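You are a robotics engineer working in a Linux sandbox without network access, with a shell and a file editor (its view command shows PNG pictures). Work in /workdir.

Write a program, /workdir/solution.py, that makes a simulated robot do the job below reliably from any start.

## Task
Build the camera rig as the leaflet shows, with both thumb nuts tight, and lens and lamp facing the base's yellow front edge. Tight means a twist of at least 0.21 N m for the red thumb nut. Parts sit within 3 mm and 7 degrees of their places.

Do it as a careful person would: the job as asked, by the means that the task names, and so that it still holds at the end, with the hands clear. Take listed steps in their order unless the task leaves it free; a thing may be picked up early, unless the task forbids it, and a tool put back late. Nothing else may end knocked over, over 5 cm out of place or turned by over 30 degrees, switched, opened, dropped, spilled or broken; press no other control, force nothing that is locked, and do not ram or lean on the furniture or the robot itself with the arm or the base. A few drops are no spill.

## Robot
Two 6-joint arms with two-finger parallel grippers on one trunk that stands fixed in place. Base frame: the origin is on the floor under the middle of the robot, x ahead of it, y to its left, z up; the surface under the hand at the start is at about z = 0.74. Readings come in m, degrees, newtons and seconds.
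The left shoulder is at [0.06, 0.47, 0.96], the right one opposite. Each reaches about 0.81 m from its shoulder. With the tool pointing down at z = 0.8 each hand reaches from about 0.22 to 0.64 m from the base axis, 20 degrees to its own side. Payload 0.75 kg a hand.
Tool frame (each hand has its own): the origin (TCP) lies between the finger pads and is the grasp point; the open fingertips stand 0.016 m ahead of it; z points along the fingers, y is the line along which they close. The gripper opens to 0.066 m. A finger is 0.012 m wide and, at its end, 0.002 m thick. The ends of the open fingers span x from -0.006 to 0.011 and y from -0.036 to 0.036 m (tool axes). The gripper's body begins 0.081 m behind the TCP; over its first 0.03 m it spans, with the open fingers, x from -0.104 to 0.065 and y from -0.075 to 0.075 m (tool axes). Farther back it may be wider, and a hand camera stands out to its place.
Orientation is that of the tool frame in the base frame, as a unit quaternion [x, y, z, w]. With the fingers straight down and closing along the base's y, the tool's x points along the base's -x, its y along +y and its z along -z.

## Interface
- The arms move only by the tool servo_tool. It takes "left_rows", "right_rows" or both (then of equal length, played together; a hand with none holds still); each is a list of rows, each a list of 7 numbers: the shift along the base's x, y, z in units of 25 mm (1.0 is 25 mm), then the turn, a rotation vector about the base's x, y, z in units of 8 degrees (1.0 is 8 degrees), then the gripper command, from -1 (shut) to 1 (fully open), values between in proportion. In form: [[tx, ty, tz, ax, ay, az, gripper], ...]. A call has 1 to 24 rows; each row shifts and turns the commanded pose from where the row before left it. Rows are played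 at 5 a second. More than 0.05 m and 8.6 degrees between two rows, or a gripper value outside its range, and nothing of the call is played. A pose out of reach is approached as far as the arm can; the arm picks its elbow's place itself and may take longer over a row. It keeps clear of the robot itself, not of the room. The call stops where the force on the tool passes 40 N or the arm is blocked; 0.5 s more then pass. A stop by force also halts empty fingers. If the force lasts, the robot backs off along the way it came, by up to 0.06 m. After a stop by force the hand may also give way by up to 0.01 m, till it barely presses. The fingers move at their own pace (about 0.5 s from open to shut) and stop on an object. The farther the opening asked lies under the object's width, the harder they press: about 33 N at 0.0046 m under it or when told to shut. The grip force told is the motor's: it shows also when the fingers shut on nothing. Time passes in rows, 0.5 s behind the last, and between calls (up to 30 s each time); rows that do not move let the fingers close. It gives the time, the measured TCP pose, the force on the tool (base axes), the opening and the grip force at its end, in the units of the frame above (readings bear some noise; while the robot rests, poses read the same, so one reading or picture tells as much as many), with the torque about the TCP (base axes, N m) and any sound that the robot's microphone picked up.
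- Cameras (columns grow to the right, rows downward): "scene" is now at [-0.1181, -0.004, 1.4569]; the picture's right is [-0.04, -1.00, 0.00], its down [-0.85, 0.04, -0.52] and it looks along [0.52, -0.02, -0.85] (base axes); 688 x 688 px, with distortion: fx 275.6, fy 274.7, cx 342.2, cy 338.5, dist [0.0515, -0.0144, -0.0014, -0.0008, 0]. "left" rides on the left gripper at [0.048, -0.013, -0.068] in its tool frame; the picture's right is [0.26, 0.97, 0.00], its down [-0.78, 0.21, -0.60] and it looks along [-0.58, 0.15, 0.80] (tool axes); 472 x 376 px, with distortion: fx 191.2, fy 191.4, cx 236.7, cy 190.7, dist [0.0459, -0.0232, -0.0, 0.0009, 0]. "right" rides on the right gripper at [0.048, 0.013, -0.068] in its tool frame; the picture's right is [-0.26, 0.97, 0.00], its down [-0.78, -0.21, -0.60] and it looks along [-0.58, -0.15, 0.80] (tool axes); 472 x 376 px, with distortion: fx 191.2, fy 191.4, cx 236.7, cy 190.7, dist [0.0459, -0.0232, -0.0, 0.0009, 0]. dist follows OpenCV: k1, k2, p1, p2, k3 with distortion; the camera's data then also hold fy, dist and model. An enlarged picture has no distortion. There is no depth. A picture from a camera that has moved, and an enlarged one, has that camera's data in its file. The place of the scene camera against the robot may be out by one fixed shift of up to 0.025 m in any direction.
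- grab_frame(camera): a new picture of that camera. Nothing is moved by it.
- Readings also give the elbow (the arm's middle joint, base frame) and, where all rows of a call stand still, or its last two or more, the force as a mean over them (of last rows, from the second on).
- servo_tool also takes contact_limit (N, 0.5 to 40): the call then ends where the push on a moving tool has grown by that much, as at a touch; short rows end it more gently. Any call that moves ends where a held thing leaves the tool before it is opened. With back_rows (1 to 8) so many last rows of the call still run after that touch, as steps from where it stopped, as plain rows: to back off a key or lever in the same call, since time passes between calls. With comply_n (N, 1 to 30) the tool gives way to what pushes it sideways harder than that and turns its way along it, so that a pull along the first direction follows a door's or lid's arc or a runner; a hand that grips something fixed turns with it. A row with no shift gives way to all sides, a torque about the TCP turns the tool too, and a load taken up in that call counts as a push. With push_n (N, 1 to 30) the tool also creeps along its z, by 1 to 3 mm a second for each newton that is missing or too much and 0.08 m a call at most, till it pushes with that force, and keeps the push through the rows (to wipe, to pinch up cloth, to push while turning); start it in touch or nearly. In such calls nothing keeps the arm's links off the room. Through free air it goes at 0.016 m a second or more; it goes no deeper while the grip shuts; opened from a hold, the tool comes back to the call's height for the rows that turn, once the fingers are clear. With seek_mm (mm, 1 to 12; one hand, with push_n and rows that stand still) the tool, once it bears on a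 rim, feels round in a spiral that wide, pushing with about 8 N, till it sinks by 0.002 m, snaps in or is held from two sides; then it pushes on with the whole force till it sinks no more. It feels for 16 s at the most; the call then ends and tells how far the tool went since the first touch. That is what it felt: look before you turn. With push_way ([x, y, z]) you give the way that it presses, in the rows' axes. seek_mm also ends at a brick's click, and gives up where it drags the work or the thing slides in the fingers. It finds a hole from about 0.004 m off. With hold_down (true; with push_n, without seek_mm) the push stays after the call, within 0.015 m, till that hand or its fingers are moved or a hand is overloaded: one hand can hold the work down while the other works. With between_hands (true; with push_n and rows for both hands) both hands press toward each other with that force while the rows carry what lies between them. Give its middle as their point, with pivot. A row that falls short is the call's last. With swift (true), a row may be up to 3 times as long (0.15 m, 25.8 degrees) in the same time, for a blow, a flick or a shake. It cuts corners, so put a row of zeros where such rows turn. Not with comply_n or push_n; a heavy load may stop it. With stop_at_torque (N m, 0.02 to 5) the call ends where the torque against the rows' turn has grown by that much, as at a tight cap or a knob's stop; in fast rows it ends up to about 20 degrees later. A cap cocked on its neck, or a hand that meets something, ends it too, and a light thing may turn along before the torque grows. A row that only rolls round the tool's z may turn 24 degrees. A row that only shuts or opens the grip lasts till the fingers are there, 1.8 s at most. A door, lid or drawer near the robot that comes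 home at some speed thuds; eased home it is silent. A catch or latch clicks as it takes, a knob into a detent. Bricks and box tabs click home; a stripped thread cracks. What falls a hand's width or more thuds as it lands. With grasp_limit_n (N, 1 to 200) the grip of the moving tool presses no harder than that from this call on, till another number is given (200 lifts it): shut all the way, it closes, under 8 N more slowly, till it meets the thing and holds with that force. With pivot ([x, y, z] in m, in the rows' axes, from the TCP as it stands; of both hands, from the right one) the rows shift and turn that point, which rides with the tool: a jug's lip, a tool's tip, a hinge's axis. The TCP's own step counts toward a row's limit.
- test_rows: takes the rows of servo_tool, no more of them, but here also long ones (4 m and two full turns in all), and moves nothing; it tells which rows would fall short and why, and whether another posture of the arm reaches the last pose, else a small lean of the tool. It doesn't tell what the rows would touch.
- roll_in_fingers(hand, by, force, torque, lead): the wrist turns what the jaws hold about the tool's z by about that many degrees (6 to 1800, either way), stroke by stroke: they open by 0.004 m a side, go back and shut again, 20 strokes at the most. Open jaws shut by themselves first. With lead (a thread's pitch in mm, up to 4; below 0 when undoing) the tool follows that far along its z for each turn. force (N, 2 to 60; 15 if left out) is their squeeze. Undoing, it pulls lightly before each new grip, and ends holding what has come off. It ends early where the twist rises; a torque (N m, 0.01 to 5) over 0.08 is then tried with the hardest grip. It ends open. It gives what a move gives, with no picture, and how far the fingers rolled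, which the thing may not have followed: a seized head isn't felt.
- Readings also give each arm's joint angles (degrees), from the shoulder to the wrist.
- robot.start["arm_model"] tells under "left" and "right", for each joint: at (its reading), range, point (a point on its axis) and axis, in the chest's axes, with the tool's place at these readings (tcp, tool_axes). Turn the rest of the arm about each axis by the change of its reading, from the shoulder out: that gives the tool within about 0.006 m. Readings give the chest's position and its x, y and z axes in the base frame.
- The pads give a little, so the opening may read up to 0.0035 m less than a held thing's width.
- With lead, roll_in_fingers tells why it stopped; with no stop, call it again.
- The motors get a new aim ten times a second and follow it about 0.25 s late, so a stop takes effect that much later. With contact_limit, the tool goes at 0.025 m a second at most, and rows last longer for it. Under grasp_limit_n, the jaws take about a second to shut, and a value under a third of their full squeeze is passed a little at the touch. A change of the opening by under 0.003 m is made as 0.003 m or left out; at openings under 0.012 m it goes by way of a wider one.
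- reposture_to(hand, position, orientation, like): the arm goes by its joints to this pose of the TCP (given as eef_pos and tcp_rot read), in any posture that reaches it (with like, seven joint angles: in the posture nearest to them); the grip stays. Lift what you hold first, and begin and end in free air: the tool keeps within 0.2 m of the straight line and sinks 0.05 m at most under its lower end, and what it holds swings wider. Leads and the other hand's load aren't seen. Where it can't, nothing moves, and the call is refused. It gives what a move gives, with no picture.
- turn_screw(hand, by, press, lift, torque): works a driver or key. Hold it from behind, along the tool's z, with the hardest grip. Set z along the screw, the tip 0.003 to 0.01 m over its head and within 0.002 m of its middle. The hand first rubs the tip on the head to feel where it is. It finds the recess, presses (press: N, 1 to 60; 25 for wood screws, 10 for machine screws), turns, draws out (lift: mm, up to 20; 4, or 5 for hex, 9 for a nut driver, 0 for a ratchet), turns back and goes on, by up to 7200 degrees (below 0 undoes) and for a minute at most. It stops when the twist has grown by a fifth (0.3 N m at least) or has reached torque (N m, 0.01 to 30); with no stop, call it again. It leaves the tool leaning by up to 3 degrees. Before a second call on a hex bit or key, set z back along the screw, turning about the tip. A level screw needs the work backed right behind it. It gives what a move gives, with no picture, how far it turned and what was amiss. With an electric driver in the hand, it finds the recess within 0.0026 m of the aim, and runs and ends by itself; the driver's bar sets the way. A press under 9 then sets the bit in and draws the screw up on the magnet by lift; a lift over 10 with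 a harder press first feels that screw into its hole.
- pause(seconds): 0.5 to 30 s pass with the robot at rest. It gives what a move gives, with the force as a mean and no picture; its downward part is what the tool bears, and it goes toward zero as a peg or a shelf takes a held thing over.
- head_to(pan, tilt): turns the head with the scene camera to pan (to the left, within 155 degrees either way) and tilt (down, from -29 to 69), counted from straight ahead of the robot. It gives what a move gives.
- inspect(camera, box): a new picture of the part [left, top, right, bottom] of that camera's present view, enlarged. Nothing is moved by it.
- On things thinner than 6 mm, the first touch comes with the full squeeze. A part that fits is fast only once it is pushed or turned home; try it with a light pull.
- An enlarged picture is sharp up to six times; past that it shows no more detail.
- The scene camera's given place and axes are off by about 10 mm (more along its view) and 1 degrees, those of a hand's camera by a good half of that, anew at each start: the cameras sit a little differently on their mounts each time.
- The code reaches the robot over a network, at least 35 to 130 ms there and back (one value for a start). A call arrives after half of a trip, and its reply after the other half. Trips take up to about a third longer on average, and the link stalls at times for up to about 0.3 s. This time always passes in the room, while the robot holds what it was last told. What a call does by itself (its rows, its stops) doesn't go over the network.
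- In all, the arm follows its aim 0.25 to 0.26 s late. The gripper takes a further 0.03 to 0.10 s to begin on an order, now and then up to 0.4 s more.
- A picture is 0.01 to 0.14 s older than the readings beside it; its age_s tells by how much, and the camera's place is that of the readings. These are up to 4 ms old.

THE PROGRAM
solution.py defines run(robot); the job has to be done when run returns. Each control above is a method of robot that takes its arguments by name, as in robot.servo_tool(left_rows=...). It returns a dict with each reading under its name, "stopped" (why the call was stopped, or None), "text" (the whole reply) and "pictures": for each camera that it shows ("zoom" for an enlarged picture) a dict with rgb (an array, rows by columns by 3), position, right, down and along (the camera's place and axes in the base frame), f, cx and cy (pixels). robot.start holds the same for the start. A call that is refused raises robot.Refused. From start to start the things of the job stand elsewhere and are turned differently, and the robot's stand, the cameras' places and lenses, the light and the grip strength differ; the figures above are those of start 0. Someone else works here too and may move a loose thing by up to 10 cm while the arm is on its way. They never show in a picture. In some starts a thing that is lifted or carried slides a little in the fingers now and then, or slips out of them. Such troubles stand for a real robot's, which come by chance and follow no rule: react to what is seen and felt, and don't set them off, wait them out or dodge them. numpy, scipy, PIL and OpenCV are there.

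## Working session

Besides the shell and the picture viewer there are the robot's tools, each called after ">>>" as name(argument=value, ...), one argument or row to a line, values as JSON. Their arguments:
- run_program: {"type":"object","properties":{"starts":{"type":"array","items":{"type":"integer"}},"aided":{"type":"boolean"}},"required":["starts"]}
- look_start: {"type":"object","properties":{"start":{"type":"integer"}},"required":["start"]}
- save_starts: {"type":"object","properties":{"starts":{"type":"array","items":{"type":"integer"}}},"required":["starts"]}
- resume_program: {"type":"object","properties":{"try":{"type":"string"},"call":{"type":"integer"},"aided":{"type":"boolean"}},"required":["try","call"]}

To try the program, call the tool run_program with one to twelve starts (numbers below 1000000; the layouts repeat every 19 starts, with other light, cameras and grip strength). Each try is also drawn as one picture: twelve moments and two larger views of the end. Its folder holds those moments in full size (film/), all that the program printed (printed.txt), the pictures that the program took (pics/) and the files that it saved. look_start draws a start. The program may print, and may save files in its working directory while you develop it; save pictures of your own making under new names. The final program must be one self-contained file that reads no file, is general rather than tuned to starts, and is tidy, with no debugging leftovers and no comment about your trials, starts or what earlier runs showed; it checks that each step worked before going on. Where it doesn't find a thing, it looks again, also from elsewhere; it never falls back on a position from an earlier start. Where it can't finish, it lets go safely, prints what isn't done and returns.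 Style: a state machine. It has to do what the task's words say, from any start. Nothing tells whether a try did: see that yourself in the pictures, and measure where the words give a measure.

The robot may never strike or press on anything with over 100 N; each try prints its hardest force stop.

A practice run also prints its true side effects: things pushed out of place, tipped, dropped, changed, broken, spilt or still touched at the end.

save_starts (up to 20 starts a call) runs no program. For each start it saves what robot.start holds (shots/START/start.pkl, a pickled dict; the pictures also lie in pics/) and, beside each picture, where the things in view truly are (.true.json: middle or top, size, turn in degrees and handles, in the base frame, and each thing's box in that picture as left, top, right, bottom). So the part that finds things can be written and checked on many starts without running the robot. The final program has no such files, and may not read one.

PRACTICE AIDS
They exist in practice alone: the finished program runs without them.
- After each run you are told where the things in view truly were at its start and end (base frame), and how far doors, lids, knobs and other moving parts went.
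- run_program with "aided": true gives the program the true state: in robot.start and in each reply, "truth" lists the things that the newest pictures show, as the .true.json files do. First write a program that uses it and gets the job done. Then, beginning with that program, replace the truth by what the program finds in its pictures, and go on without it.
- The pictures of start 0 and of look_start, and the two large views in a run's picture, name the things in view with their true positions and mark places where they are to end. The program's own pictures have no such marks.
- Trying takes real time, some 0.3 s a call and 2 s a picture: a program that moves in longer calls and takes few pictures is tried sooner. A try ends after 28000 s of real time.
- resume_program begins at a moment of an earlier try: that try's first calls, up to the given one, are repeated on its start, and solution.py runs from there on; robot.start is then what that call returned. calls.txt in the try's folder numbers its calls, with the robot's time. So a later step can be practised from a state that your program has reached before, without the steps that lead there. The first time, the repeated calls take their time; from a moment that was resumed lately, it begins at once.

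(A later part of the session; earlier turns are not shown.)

```bash
cd /workdir && cat runs/011_start26/out.txt | cut -c1-200; cat runs/011_start31/out.txt | cut -c1-200
```

```text
[0 #0] prepare 
   fingers 18.0 -> 17.7  0N
   fingers 42.0 -> 41.6  0N
   fingers 66.0 -> 65.5  0N
   fingers 18.0 -> 18.4  0N
   fingers 42.0 -> 42.3  0N
   fingers 66.0 -> 66.0  0N
  L0 l ag0.76 hand[-11.9   1.4   3.9  -3.1   1.3   3.7]
  L1 l ag0.74 hand[ 1.1  0.3 -1.2 -0.4  0.1  0.2]
  L2 l ag0.69 hand[ 1.3 -2.4 -0.6  0.8  0.2 -0. ]
  L3 r ag0.75 hand[-7.9  0.6  5.1  2.  -1.   2.8]
  L4 r ag0.71 hand[-0.  -0.4 -0.7 -0.1 -0.1  0.1]
  L5 r ag0.75 hand[ 0.6  1.  -0.1  0.3  0.2  0.1]
[64 #37] drag base right w11 c0.0 15^
  L6 r ag0.75 hand[-0.7 -0.1 -3.4 -0.2  0.1 -0.1] base sup0.84 d[-1.  -0.4  0.1 -0.   0.  -0.1]
   slide miss[ 3.4 -2.1  0.6  0.  -0.2 -0.1] F[-5.6 -6.3  1.3]
  L7 r ag0.70 hand[-0.   0.1 -0.2 -0.  -0.2 -0. ] base sup0.82 d[ 0.1 -0.1 -0.1 -0.  -0.   0. ]
   settle miss[ 0.7  0.8  1.9  0.3 -0.  -0.3] F[-0.8  0.6 -3.3]
   slide miss[-0.6 -0.2 -2.  -0.1  0.2 -0.1] F[-5.7 -5.7  1.5]
  L8 r ag0.75 hand[-0.3 -0.4 -0.4 -0.1  0.2  0.1] base sup0.81 d[-0.1 -0.5  0.1 -0.   0.   0.1]
   settle miss[-0.3 -0.9 -0.6 -0.3  0.   0.1] F[ 2.7  0.7  3.9]
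   fingers 0.0 -> 13.1  28N
   !! servo_tool stopped in row 3 (right hand): the arm was blocked; the commanded pose is now the measured one []
Traceback (most recent call last):
  File "solution.py", line 1760, in run
    try: main(spy,job)
         ~~~~^^^^^^^^^
  File "solution.py", line 1767, in main
    state=state()
  File "solution.py", line 1748, in g
    return f(self,*a,**k)
  File "solution.py", line 1620, in drag
    arm.tow(goals)
    ~~~~~~~^^^^^^^
  File "solution.py", line 942, in tow
    self.play(stretch + lead)
    ~~~~~~~~~^^^^^^^^^^^^^^^^
  File "solution.py", line 879, in play
    raise Lost(f"the {self.side} arm was stopped: {reply['stopped']}")
<run_path>.Lost: the right arm was stopped: stopped in row 3 (right hand): the arm was blocked; the commanded pose is now the measured one

END t=87 calls=54 cpu=8
[0 #0] prepare 
   fingers 18.0 -> 17.7  0N
   fingers 42.0 -> 41.6  0N
   fingers 66.0 -> 65.5  0N
   fingers 18.0 -> 18.4  0N
   fingers 42.0 -> 42.3  0N
   fingers 66.0 -> 66.0  0N
  L0 l ag0.75 hand[-16.4  17.1   3.7  -1.4   0.8  -1.8]
  L1 l ag0.71 hand[ 0.7  1.1  0.1 -0.2 -0.   0.1]
  L2 l ag0.65 hand[ 2.  -1.8 -2.   0.6  0.4 -0. ]
  L3 r ag0.79 hand[-7.8 15.1  4.   0.  -1.6  3.2]
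  L4 r ag0.77 hand[ 0.6  0.7 -1.3 -0.2 -0.3  0. ]
  L5 r ag0.74 hand[ 0.5 -0.3 -0.1 -0.   0.2  0. ]
[67 #38] drag base left w11 c0.0 14^
  L6 l ag0.75 hand[ 1.4 -0.4 -2.3  0.1 -0.  -0. ] base sup0.80 d[-1.1  1.   0.   0.   0.   0.1]
   slide miss[ 1.  -2.3  2.9 -0.5 -0.3 -0.2] F[-1.7  2.1  1.1]
  L7 l ag0.71 hand[ 0.1 -0.1 -0.3  0.   0.1  0.1] base sup0.77 d[-0.4 -0.  -0.  -0.  -0.   0. ]
   settle miss[-0.4  0.6  1.7  0.2  0.3  0.1] F[ 0.5  0.1 -2.2]
   slide miss[-2.2  1.4 -3.   0.4  0.4  0.1] F[-5.9  6.7  0.8]
  L8 l ag0.71 hand[ 0.2  0.   0.1 -0.   0.1  0. ] base sup0.78 d[-0.2 -0.1 -0.   0.  -0.   0. ]
   settle miss[-0.5  0.5 -0.5  0.4  0.1 -0.1] F[ 1.6 -0.9  3.2]
   fingers 0.0 -> 13.1  28N
   fingers 25.4 -> 25.3  0N
   slide miss[ 2.8 -0.4  0.7 -0.4 -0.4  0.2] F[ 2.4 -5.  -2.9]
  L9 l ag0.73 hand[ 0.  -0.1 -1.1 -0.  -0.  -0. ] base sup0.79 d[-5.4 -6.  -0.7 -0.2  0.   1.3]
[104 #64] pick battery right w38 c0.3 0>0
  L10 r ag0.29 hand[ 0.5 -0.5 -0.5  0.1 -0.1 -0.1] batt sup0.02 d[-1.7  0.2 -0.1  0.1 -0.  -0.6]
   slide miss[ 0.1 -0.6  0.2 -0.2 -0.2 -0.1] F[ 0.5 -1.2  1.9]
  L11 r ag0.25 hand[-0.1  0.1 -0.1  0.  -0.  -0. ] batt sup0.02 d[-0.1 -0.   0.  -0.  -0.   0.4]
   settle miss[ 0.4  0.   1.  -0.  -0.3  0.2] F[-0.8 -1.5  1.3]
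   slide miss[-0.4 -0.1 -0.4  0.  -0.1  0. ] F[ 1.4  0.   1.4]
  L12 r ag0.21 hand[-0.1  0.3 -0.2 -0.  -0.  -0. ] batt sup0.02 d[-0.1 -1.2  0.   0.   0.   0.1]
   settle miss[ 0.3  0.2  0.5  0.1 -0.2 -0. ] F[-1.4  0.9 -3.9]
   fingers 0.0 -> 0.0  19N
Traceback (most recent call last):
  File "solution.py", line 1760, in run
    try: main(spy,job)
         ~~~~^^^^^^^^^
  File "solution.py", line 1767, in main
    state=state()
  File "solution.py", line 1748, in g
    return f(self,*a,**k)
  File "solution.py", line 1629, in pick
    self.take()
    ~~~~~~~~~^^
  File "solution.py", line 1606, in take
    raise Lost(f"the {part.name} is not between the fingers")
<run_path>.Lost: the battery is not between the fingers

END t=128 calls=81 cpu=14
```

```bash
cd /workdir && ls -la . src dev && wc -l src/*.py && cat build.sh
```

```text
.:
total 144
drwxr-xr-x 10 agent agent  4096 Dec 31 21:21 .
drwxr-xr-x 22 root  root   4096 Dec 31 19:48 ..
drwx------  3 agent agent  4096 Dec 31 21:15 .config
-rw-r--r--  1 agent agent    45 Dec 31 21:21 .gitignore
drwxr-xr-x  2 agent agent  4096 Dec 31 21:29 __pycache__
-rwxr-xr-x  1 agent agent   195 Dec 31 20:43 build.sh
drwxr-xr-x  2 agent agent  4096 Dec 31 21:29 dev
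drwxr-xr-x  2 agent agent  4096 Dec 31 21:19 pics
drwxr-xr-x 31 agent agent  4096 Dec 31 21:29 runs
drwxr-xr-x 21 agent agent  4096 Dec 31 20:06 shots
-rw-r--r--  1 agent agent 91244 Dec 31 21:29 solution.py
drwxr-xr-x  2 agent agent  4096 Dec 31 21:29 src
drwxr-xr-x  3 agent agent  4096 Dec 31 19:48 start0

dev:
total 46956
drwxr-xr-x  2 agent agent     4096 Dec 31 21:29 .
drwxr-xr-x 10 agent agent     4096 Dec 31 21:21 ..
-rw-r--r--  1 agent agent      827 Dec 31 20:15 an1.py
-rw-r--r--  1 agent agent      803 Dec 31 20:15 an2.py
-rw-r--r--  1 agent agent     1686 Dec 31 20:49 an_rep.py
-rw-r--r--  1 agent agent     2962 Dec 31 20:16 basic.py
-rw-r--r--  1 agent agent    15478 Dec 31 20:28 cams11.pkl
-rw-r--r--  1 agent agent    15478 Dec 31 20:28 cams9.pkl
-rw-r--r--  1 agent agent     1547 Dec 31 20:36 err1.py
-rw-r--r--  1 agent agent     2649 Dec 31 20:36 fing.py
-rw-r--r--  1 agent agent     1887 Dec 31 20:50 h_collect.py
-rw-r--r--  1 agent agent      208 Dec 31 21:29 h_e1.py
-rw-r--r--  1 agent agent     4951 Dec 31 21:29 h_log.py
-rw-r--r--  1 agent agent     1454 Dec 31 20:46 h_rep.py
-rw-r--r--  1 agent agent     1555 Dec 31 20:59 lib.py
-rw-r--r--  1 agent agent 47926558 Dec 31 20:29 meas.pkl
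-rw-r--r--  1 agent agent     1442 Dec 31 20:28 meas1.py
-rw-r--r--  1 agent agent     4918 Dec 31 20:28 meas2.py
-rw-r--r--  1 agent agent      519 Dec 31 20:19 mont.py
-rw-r--r--  1 agent agent     3963 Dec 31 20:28 params.py
-rw-r--r--  1 agent agent      846 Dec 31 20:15 plot.py
-rw-r--r--  1 agent agent      249 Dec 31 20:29 showm.py
-rw-r--r--  1 agent agent      409 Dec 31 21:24 t_cr.py
-rw-r--r--  1 agent agent     2722 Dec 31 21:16 t_find.py
-rw-r--r--  1 agent agent     1321 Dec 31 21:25 t_grasp.py
-rw-r--r--  1 agent agent      971 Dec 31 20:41 t_hand.py
-rw-r--r--  1 agent agent     1554 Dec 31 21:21 t_look.py
-rw-r--r--  1 agent agent      234 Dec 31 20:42 t_parts.py
-rw-r--r--  1 agent agent      574 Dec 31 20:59 t_plan.py
-rw-r--r--  1 agent agent      335 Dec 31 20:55 t_show.py
-rw-r--r--  1 agent agent      258 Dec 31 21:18 t_str.py

src:
total 112
drwxr-xr-x  2 agent agent  4096 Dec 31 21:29 .
drwxr-xr-x 10 agent agent  4096 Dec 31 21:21 ..
-rw-r--r--  1 agent agent  2592 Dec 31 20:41 00_head.py
-rw-r--r--  1 agent agent  8021 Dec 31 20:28 10_shapes.py
-rw-r--r--  1 agent agent  6367 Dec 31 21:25 20_parts.py
-rw-r--r--  1 agent agent 16601 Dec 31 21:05 30_vision.py
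-rw-r--r--  1 agent agent 13845 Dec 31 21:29 40_arms.py
-rw-r--r--  1 agent agent  3645 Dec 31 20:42 45_cameras.py
-rw-r--r--  1 agent agent 12656 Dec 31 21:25 50_bench.py
-rw-r--r--  1 agent agent  3209 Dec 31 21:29 60_sight.py
-rw-r--r--  1 agent agent 13190 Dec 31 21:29 70_plan.py
-rw-r--r--  1 agent agent  5959 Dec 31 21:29 80_job.py
  102 src/00_head.py
  163 src/10_shapes.py
  104 src/20_parts.py
  313 src/30_vision.py
  273 src/40_arms.py
   63 src/45_cameras.py
  228 src/50_bench.py
   57 src/60_sight.py
  215 src/70_plan.py
  161 src/80_job.py
 1679 total
#!/bin/sh
# build.sh [dev file...] : concatenates src and optional dev hooks into solution.py
cd /workdir; cat src/*.py "$@" > solution.py; python3 -m py_compile solution.py && wc -l solution.py
```

```bash
cd /workdir && cat src/00_head.py src/10_shapes.py src/20_parts.py
```

```text
"""Builds the camera rig of the leaflet with two soft arms.

The program keeps a model of the table and fits it to the cameras' pictures by the parts' edges.
Each part is found, gripped, lined up over its seat by sight, set in and checked. A state machine
(class Job) takes the leaflet's steps in order and goes back to looking whenever a check fails.
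"""
import functools
import itertools

import cv2
import numpy as np
from numpy.lib.stride_tricks import sliding_window_view
from scipy.spatial import ConvexHull
from scipy.spatial.transform import Rotation

cv2.setNumThreads(1)

MM = 0.001
DEG = np.pi / 180
TABLE_Z = 0.74
UP = np.array([0.0, 0.0, 1.0])
SIDES = ("left", "right")


# ---------------------------------------------------------------- poses

def rot_about(axis, angle):
    i, j = (axis + 1) % 3, (axis + 2) % 3
    R = np.zeros(np.shape(angle) + (3, 3))
    R[..., axis, axis] = 1
    R[..., i, i] = R[..., j, j] = np.cos(angle)
    R[..., j, i] = np.sin(angle)
    R[..., i, j] = -R[..., j, i]
    return R


rot_x, rot_y, rot_z = (functools.partial(rot_about, axis) for axis in range(3))


def rot_exp(w):
    return cv2.Rodrigues(np.asarray(w, float))[0]


def rot_log(R):
    return Rotation.from_matrix(R).as_rotvec()


def pose(p=(0, 0, 0), R=np.eye(3)):
    """A 4 x 4 pose, or a stack of them."""
    T = np.zeros(np.broadcast_shapes(np.shape(p)[:-1], R.shape[:-2]) + (4, 4))
    T[..., :3, 3], T[..., :3, :3], T[..., 3, 3] = p, R, 1
    return T


inv = np.linalg.inv


def carry(T, points):
    return np.asarray(points) @ T[:3, :3].T + T[:3, 3]


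def shifted(T, by):
    return pose(T[..., :3, 3] + by, T[..., :3, :3])


def nudged(T, d):
    """T shifted by d[:3] and turned about its own origin by d[3:], both in the outer axes."""
    return pose(T[:3, 3] + d[:3], rot_exp(d[3:]) @ T[:3, :3])


def difference(T, origin):
    """The d for which nudged(origin, d) is T."""
    return np.r_[T[:3, 3] - origin[:3, 3], rot_log(T[:3, :3] @ origin[:3, :3].T)]


def norm(v):
    return np.sqrt(np.sum(np.square(v), axis=-1))


def unit(v):
    v = np.asarray(v, float)
    return v / (norm(v)[..., None] + 1e-12)


def dot(a, b):
    return np.sum(a * b, axis=-1)


def wrap(a):
    return (a + np.pi) % (2 * np.pi) - np.pi


def angle_between(a, b):
    return np.arccos(np.clip(dot(unit(a), unit(b)), -1, 1))


def turn_onto(a, b):
    """The smallest rotation that takes direction a to direction b."""
    axis = np.cross(unit(a), unit(b))
    if norm(axis) < 1e-9:
        axis = np.cross(a, [0.6, 0.8, 0.1])
    return rot_exp(unit(axis) * angle_between(a, b))


# ---------------------------------------------------------------- shapes

UNKNOWN, WOOD, GREY, SLATE, BLACK, METAL, BLUE, RED, GREEN, YELLOW, AMBER, WHITE, LEDS = range(13)
PAINT = np.array([(120, 120, 120), (190, 170, 135), (160, 170, 185), (65, 70, 80), (48, 48, 52),
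                  (150, 152, 158), (55, 105, 200), (200, 45, 50), (65, 150, 95), (210, 185, 20),
                  (205, 135, 35), (215, 215, 212), (175, 170, 140)], float)


def rectangle(width, depth):
    return np.array([[1, 1], [-1, 1], [-1, -1], [1, -1]]) * [width / 2, depth / 2]


def circle(diameter, corners=24):
    a = (np.arange(corners) + 0.5) * 2 * np.pi / corners
    return np.c_[np.cos(a), np.sin(a)] * diameter / (1 + np.cos(np.pi / corners))


class Piece:
    """A stack of outlines, given in mm: a convex block, or a hollow with its mouth on top."""

    def __init__(self, levels, paint, at=(0, 0, 0), R=None, rounded=0.0, hollow=False, through=False):
        rings = np.array([np.c_[outline, np.full(len(outline), z)] for z, outline in levels], float)
        R = np.eye(3) if R is None else R
        self.rings = (rings @ R.T + at) * MM
        self.axis, self.paint, self.rounded = R[:, 2], paint, rounded * MM
        self.hollow, self.through = hollow, through
        ahead = np.roll(self.rings, -1, axis=1)
        self.sides = unit(np.cross(ahead[1:] - self.rings[:-1], self.rings[1:] - ahead[:-1]))

    def planes(self):
        """Outward normals and offsets of the faces; a hollow leaves out its chamfer."""
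        count = 1 if self.hollow else len(self.sides)
        normals = np.r_[self.sides[:count].reshape(-1, 3), [-self.axis, self.axis]]
        offsets = (self.rings[:count + 1].reshape(-1, 3) @ normals.T).max(axis=0)
        if self.hollow:
            offsets[:-2] += 0.5 * MM
            offsets[-2:] = offsets[-2] + MM * self.through, self.rings[-1, 0] @ self.axis + MM
        return np.c_[normals, offsets]

    def edges(self):
        """Rows of: both ends, both faces' normals, rounding, paint, and whether the edge is a groove."""
        sides = -self.sides if self.hollow else self.sides
        floor = self.hollow and not self.through
        n = self.rings.shape[1]
        faces = np.r_[np.tile(self.axis if floor else -self.axis, (1, n, 1)), sides, np.tile(self.axis, (1, n, 1))]
        groove = np.zeros(self.rings.shape[:2] + (1,))
        groove[0] = floor
        around = np.dstack([self.rings, np.roll(self.rings, -1, axis=1), faces[:-1], faces[1:], groove])
        upright = np.dstack([self.rings[:-1], self.rings[1:], np.roll(sides, 1, axis=1), sides,
                             np.full(sides.shape[:2], self.hollow)])
        rows = np.r_[around.reshape(-1, 13), upright.reshape(-1, 13)]
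        return np.c_[rows[:, :12], np.full(len(rows), self.rounded), np.full(len(rows), self.paint), rows[:, 12]]


def block(size, at, paint, rounded=0.0, R=None):
    outline = rectangle(*size[:2])
    return Piece([(0, outline), (size[2], outline)], paint, at, R, rounded)


def rod(profile, at, paint, R=None, corners=24, rounded=0.0):
    return Piece([(z, circle(d, corners)) for z, d in profile], paint, at, R, rounded)


def socket(size, depth, chamfer, at, paint, through=False, R=None):
    """A hole under the point at; size is a diameter or a width and a depth."""
    def outline(more):
        return circle(size + more, 20) if np.isscalar(size) else rectangle(size[0] + more, size[1] + more)
    levels = [(-depth, outline(0)), (-chamfer, outline(0)), (0, outline(2 * chamfer))]
    return Piece(levels, paint, at, R, hollow=True, through=through)


class Shape:
    """Convex blocks less some hollows."""

    def __init__(self, *pieces):
        blocks = [p for p in pieces if not p.hollow]
        planes = [p.planes() for p in blocks + [p for p in pieces if p.hollow]]
        self.blocks = blocks
        self.planes = np.concatenate(planes).astype(np.float32)
        self.first = np.cumsum([0] + [len(p) for p in planes[:-1]])
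        self.paints = np.array([p.paint for p in blocks])
        self.edges = np.concatenate([p.edges() for p in pieces])
        self.corners = np.concatenate([p.rings.reshape(-1, 3) for p in blocks])
        self.low, self.high = self.corners.min(axis=0), self.corners.max(axis=0)
        self.centre = (self.low + self.high) / 2
        self.radius = norm(self.corners - self.centre).max()

    def cast(self, origin, rays):
        """How far each ray goes till it meets the shape, and the paint that it meets."""
        slope = self.planes[:, :3] @ rays.T.astype(np.float32)
        slope[np.abs(slope) < 1e-7] = 1e-7
        t = (self.planes[:, 3] - self.planes[:, :3] @ origin.astype(np.float32))[:, None] / slope
        enter = np.maximum.reduceat(np.where(slope < 0, t, -9), self.first)
        leave = np.minimum.reduceat(np.where(slope > 0, t, 9), self.first)
        n = len(self.paints)
        hit = enter[:n]
        for begin, end in zip(enter[n:], leave[n:]):
            hit = np.where((begin <= hit) & (hit <= end), end, hit)
        hit = np.where((hit < leave[:n]) & (hit > 0), hit, np.inf)
        return hit.min(axis=0), self.paints[hit.argmin(axis=0)]

    def distance(self, points):
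        """A lower bound of each point's distance from the shape, below zero inside it."""
        outside = np.maximum.reduceat(self.planes[:, :3] @ points.T - self.planes[:, 3:], self.first)
        n = len(self.paints)
        solid = outside[:n].min(axis=0)
        return np.maximum(solid, -outside[n:].min(axis=0)) if len(outside) > n else solid

    def skin(self, spacing):
        """Points spread over the blocks' surfaces."""
        points = []
        for piece in self.blocks:
            rings = piece.rings[:, ::max(1, piece.rings.shape[1] // 8)]
            ends = [np.broadcast_to(ring.mean(axis=0), (1,) + ring.shape) for ring in (rings[0], rings[-1])]
            rings = np.r_[ends[0], rings, ends[1]]
            ahead = np.roll(rings, -1, axis=1)
            for a, b, c, d in zip(*(r.reshape(-1, 3) for r in (rings[:-1], ahead[:-1], rings[1:], ahead[1:]))):
                u = np.linspace(0, 1, int(max(norm(b - a), norm(d - c)) / spacing) + 2)[:, None, None]
                v = np.linspace(0, 1, int(norm(c - a) / spacing) + 2)[:, None]
                points.append(((a + (b - a) * u) * (1 - v) + (c + (d - c) * u) * v).reshape(-1, 3))
        points = np.concatenate(points)
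        return points[np.unique(np.round(points / (0.6 * spacing)), axis=0, return_index=True)[1]]


class Body:
    """A shape at a place, which is given in its parent's frame or else in the room's."""

    def __init__(self, name, shape=None, local=None, parent=None):
        self.name, self.shape, self.parent = name, shape, parent
        self.local = np.eye(4) if local is None else local

    @property
    def pose(self):
        return self.local if self.parent is None else self.parent.pose @ self.local

    @property
    def centre(self):
        return carry(self.pose, self.shape.centre)

    def put(self, T, parent=None):
        self.parent = parent
        self.local = T if parent is None else inv(parent.pose) @ T

    def lineage(self):
        return [self] + (self.parent.lineage() if self.parent else [])


def cast(bodies, origin, rays):
    """For each ray: the distance to the first body that it meets, the paint there and that body's index."""
    far, paint, which = np.full(len(rays), np.inf), np.full(len(rays), UNKNOWN), np.full(len(rays), -1)
    for index, body in enumerate(bodies):
        T = body.pose
        to = carry(T, body.shape.centre) - origin
        along = rays @ to
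        near = np.flatnonzero((to @ to - along ** 2 < body.shape.radius ** 2) & (along > -body.shape.radius))
        if len(near):
            t, met = body.shape.cast((origin - T[:3, 3]) @ T[:3, :3], rays[near] @ T[:3, :3])
            closer = t < far[near]
            near = near[closer]
            far[near], paint[near], which[near] = t[closer], met[closer], index
    return far, paint, which


# ---------------------------------------------------------------- the kit

class Kind:
    """A sort of part. Its origin is at its foot, x runs along its width and its front faces -y.

    turns tells in how many headings it looks the same, flips whether it also does so upside down.
    Each grip is (axis, width, point, cost): the fingers close along that axis on that point, in mm.
    sunk is how deep it stands in a tray that has a hole for it.
    """

    def __init__(self, name, paint, shape, turns=1, flips=False, grips=(), sunk=0):
        self.name, self.paint, self.shape, self.grips, self.sunk = name, paint, shape, grips, sunk * MM
        self.turns, self.large = turns, paint in (SLATE, GREY)
        self.round = turns > 4
        twins = pose(R=rot_z(np.arange(turns) * 2 * np.pi / turns))
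        flip = pose((0, 0, shape.high[2]), rot_x(np.pi))
        self.twins = np.r_[twins, twins @ flip] if flips else twins
        self.skin = shape.skin(max(5 * MM, shape.radius / 14))

    def apart(self, T, other):
        """How far the part's corners lie from where they would in the other pose, at the most."""
        corners = self.shape.corners
        twins = other @ self.twins
        return norm(corners @ np.swapaxes(twins[:, :3, :3], 1, 2) + twins[:, None, :3, 3] - carry(T, corners)).max(axis=1).min()

    def rests(self):
        """The poses in which it may lie on a level floor: with the turn after which each repeats, and the lean that tips it."""
        corners, weight = self.shape.corners, self.skin.mean(axis=0)
        faces = ConvexHull(corners).equations
        rests, ups = [], []
        for up in -faces[np.argsort(faces[:, :3] @ weight + faces[:, 3])[::-1], :3]:
            R = turn_onto(up, UP)
            turned = (corners - weight) @ R.T
            feet = turned[turned[:, 2] < turned[:, 2].min() + 0.3 * MM, :2]
            same = self.twins[:, :3, :3] @ up
            margin = (feet @ circle(2, 16).T).max(axis=0).min()
            if margin > 0.3 * MM and all(angle_between(same, other).min() > 14 * DEG for other in ups):
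                ups.append(up)
                lift = -(corners @ R.T)[:, 2].min()
                rests.append((pose(np.r_[-(R @ self.shape.centre)[:2], lift], R), 2 * np.pi / np.sum(same @ up > 0.999),
                              np.arctan2(margin, -turned[:, 2].min())))
        return rests


def lamp_shape():
    rails = [block((3.4, 8.2, 47.7), (s * 27.3, -8.9, 20), BLACK, 0.4) for s in (-1, 1)]
    lips = [block((7, 2.5, 47.7), (s * 25.5, -11.75, 20), BLACK, 0.4) for s in (-1, 1)]
    return Shape(block((12, 12, 12), (0, 0, 0), METAL, 0.7), block((22, 20, 8), (0, 0, 12), BLACK, 1),
                 block((58, 16, 50), (0, 3.2, 20), BLACK, 2.5), block((58, 8.2, 4.7), (0, -8.9, 20), BLACK, 0.4),
                 block((42, 0.2, 42), (0, -4.9, 24.7), LEDS), *rails, *lips)


def windscreen_shape():
    bow = np.radians([0, 25, 47, 68, 90])
    profile = [(3.7 * (1 - np.cos(a)), 32 - 7.4 * (1 - np.sin(a))) for a in bow]
    profile += [(42 - 12 * (1 - np.cos(a)), 32 - 24 * (1 - np.sin(a))) for a in bow[::-1]]
    return Shape(rod(profile, (0, 0, 0), YELLOW, corners=24), socket(17, 28, 1, (0, 0, 0), YELLOW, R=rot_x(np.pi)))


X, Y, Z = range(3)
POST_HOLES = [(-62, 30, 30), (62, 30, 30)]
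BAR_HOLES = [(-115, 0, 14), (0, 0, 14), (115, 0, 14)]

BASE = Kind("base", SLATE, Shape(
    block((230, 130, 30), (0, 0, 0), SLATE, 2.2), block((200, 6, 0.2), (0, -59.3, 30), YELLOW),
    socket((71.2, 39.2), 10, 1.5, (0, -34, 30), SLATE), *[socket((21, 21), 22, 1.5, at, SLATE) for at in POST_HOLES]),
    grips=[(Y, 11.4, (x, -59.3, z), z - 26.5) for x in (-20, 0, 20) for z in (26.5, 27.5)]
    + [(axis, width, (s * x, y, z), (z - 24) / 3) for axis, width, x, y in ((Y, 24.5, 62, 52.7), (X, 42.5, 93.7, 30))
       for s in (-1, 1) for z in (24, 27)])
TRAY = Kind("tray", GREY, Shape(block((230, 270, 20), (0, 0, 0), GREY)), 2)
BATTERY = Kind("battery", GREEN, Shape(block((70, 38, 24), (0, 0, 0), GREEN, 2.2)), 2, True,
               [(Y, 38, (0, 0, 17.5), 0), (Y, 38, (0, 0, 19.5), 0.5), (Z, 24, (0, 10, 12), 2)])
POST = Kind("post", METAL, Shape(
    block((20, 20, 85), (0, 0, 0), METAL, 0.9), rod([(85, 7.8), (108, 7.8), (109, 6)], (0, 0, 0), METAL, corners=16)), 4, False,
    [(Y, 20, (0, 0, 66), 0), (Y, 20, (0, 0, 50), 0.5)], 16)
BAR = Kind("bar", BLUE, Shape(
    block((260, 28, 14), (0, 0, 0), BLUE, 0.5), *[socket((13, 13), 14, 1, at, BLUE, True) for at in BAR_HOLES],
    *[socket(9.2, 14, 0.6, (x, 0, 14), BLUE, True) for x in (-62, 62)]), 2, True,
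    [(Y, 28, (0, 0, 8), 0), (Z, 14, (0, 5, 7), 2)])
NUT = Kind("nut", RED, Shape(
    rod([(0, 19), (5, 19)], (0, 0, 0), RED), rod([(5, 28), (14, 28), (15, 25.5)], (0, 0, 0), RED),
    socket(8.5, 15, 0.1, (0, 0, 15), RED, True)), 24, False,
    [(Y, 28, (0, 0, 10), 0)])
LAMP = Kind("lamp", BLACK, lamp_shape(), 1, False,
            [(X, 58, (0, 3, 55), 0.3), (Y, 16, (0, 3.2, 58), 0), (X, 58, (0, 3, 38), 0.8)], 12)
CRADLE = Kind("cradle", BLACK, Shape(
    block((12, 12, 12), (0, 0, 0), METAL, 0.7), block((24, 23, 12), (0, 0, 12), BLACK, 1.2),
    block((66, 38, 14), (0, 0, 24), BLACK, 0.6), socket((57.4, 29.2), 10, 1.2, (0, 0, 38), BLACK)), 2, False,
    [(Y, 38, (0, 0, 31), 0), (Y, 4.4, (0, 16.8, 35), 1.5), (Z, 14, (0, 17, 31), 1.5), (Z, 14, (26, 17, 31), 2)]
    + [(X, 4.3, (30.85, y, 35), 0.8) for y in (-7, 0, 7)] + [(X, 24, (0, 7, 15), 0.8), (Y, 23, (0, 0, 16), 1), (X, 12, (0, 0, 6), 1.5)], 12)
MIC = Kind("microphone", BLACK, Shape(
    rod([(0, 10.5), (0.75, 12), (12, 12)], (0, 0, 0), METAL, corners=16), rod([(12, 22), (52.5, 22)], (0, 0, 0), BLACK),
    rod([(52.5, 16), (77, 16), (79, 12)], (0, 0, 0), METAL, corners=16)), 24, False,
    [(Y, 22, (0, 0, 42), 0), (Y, 22, (0, 0, 30), 0.3)], 12)
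FILTER = Kind("filter", AMBER, Shape(block((50, 4, 62), (0, 0, 0), AMBER, 1)), 2, True,
              [(Y, 4, (0, 0, 56), 0), (X, 50, (0, 0, 53), 1)], 16)
CAMERA = Kind("camera", WHITE, Shape(
    block((56, 28, 45), (0, 0, 0), WHITE, 1.1), rod([(0, 26), (8.3, 26)], (8, -14, 28), BLACK, rot_x(np.pi / 2)),
    rod([(0, 8), (1.6, 8)], (-16, 0, 45), RED, corners=16)), 1, False,
    [(X, 56, (0, 0, 30), 0), (Y, 28, (-18, 0, 33), 0.5), (Z, 45, (5, 0, 22.5), 2)])
WINDSCREEN = Kind("windscreen", YELLOW, windscreen_shape(), 24, False, [(Y, 32, (0, 0, 24), 0)])
```

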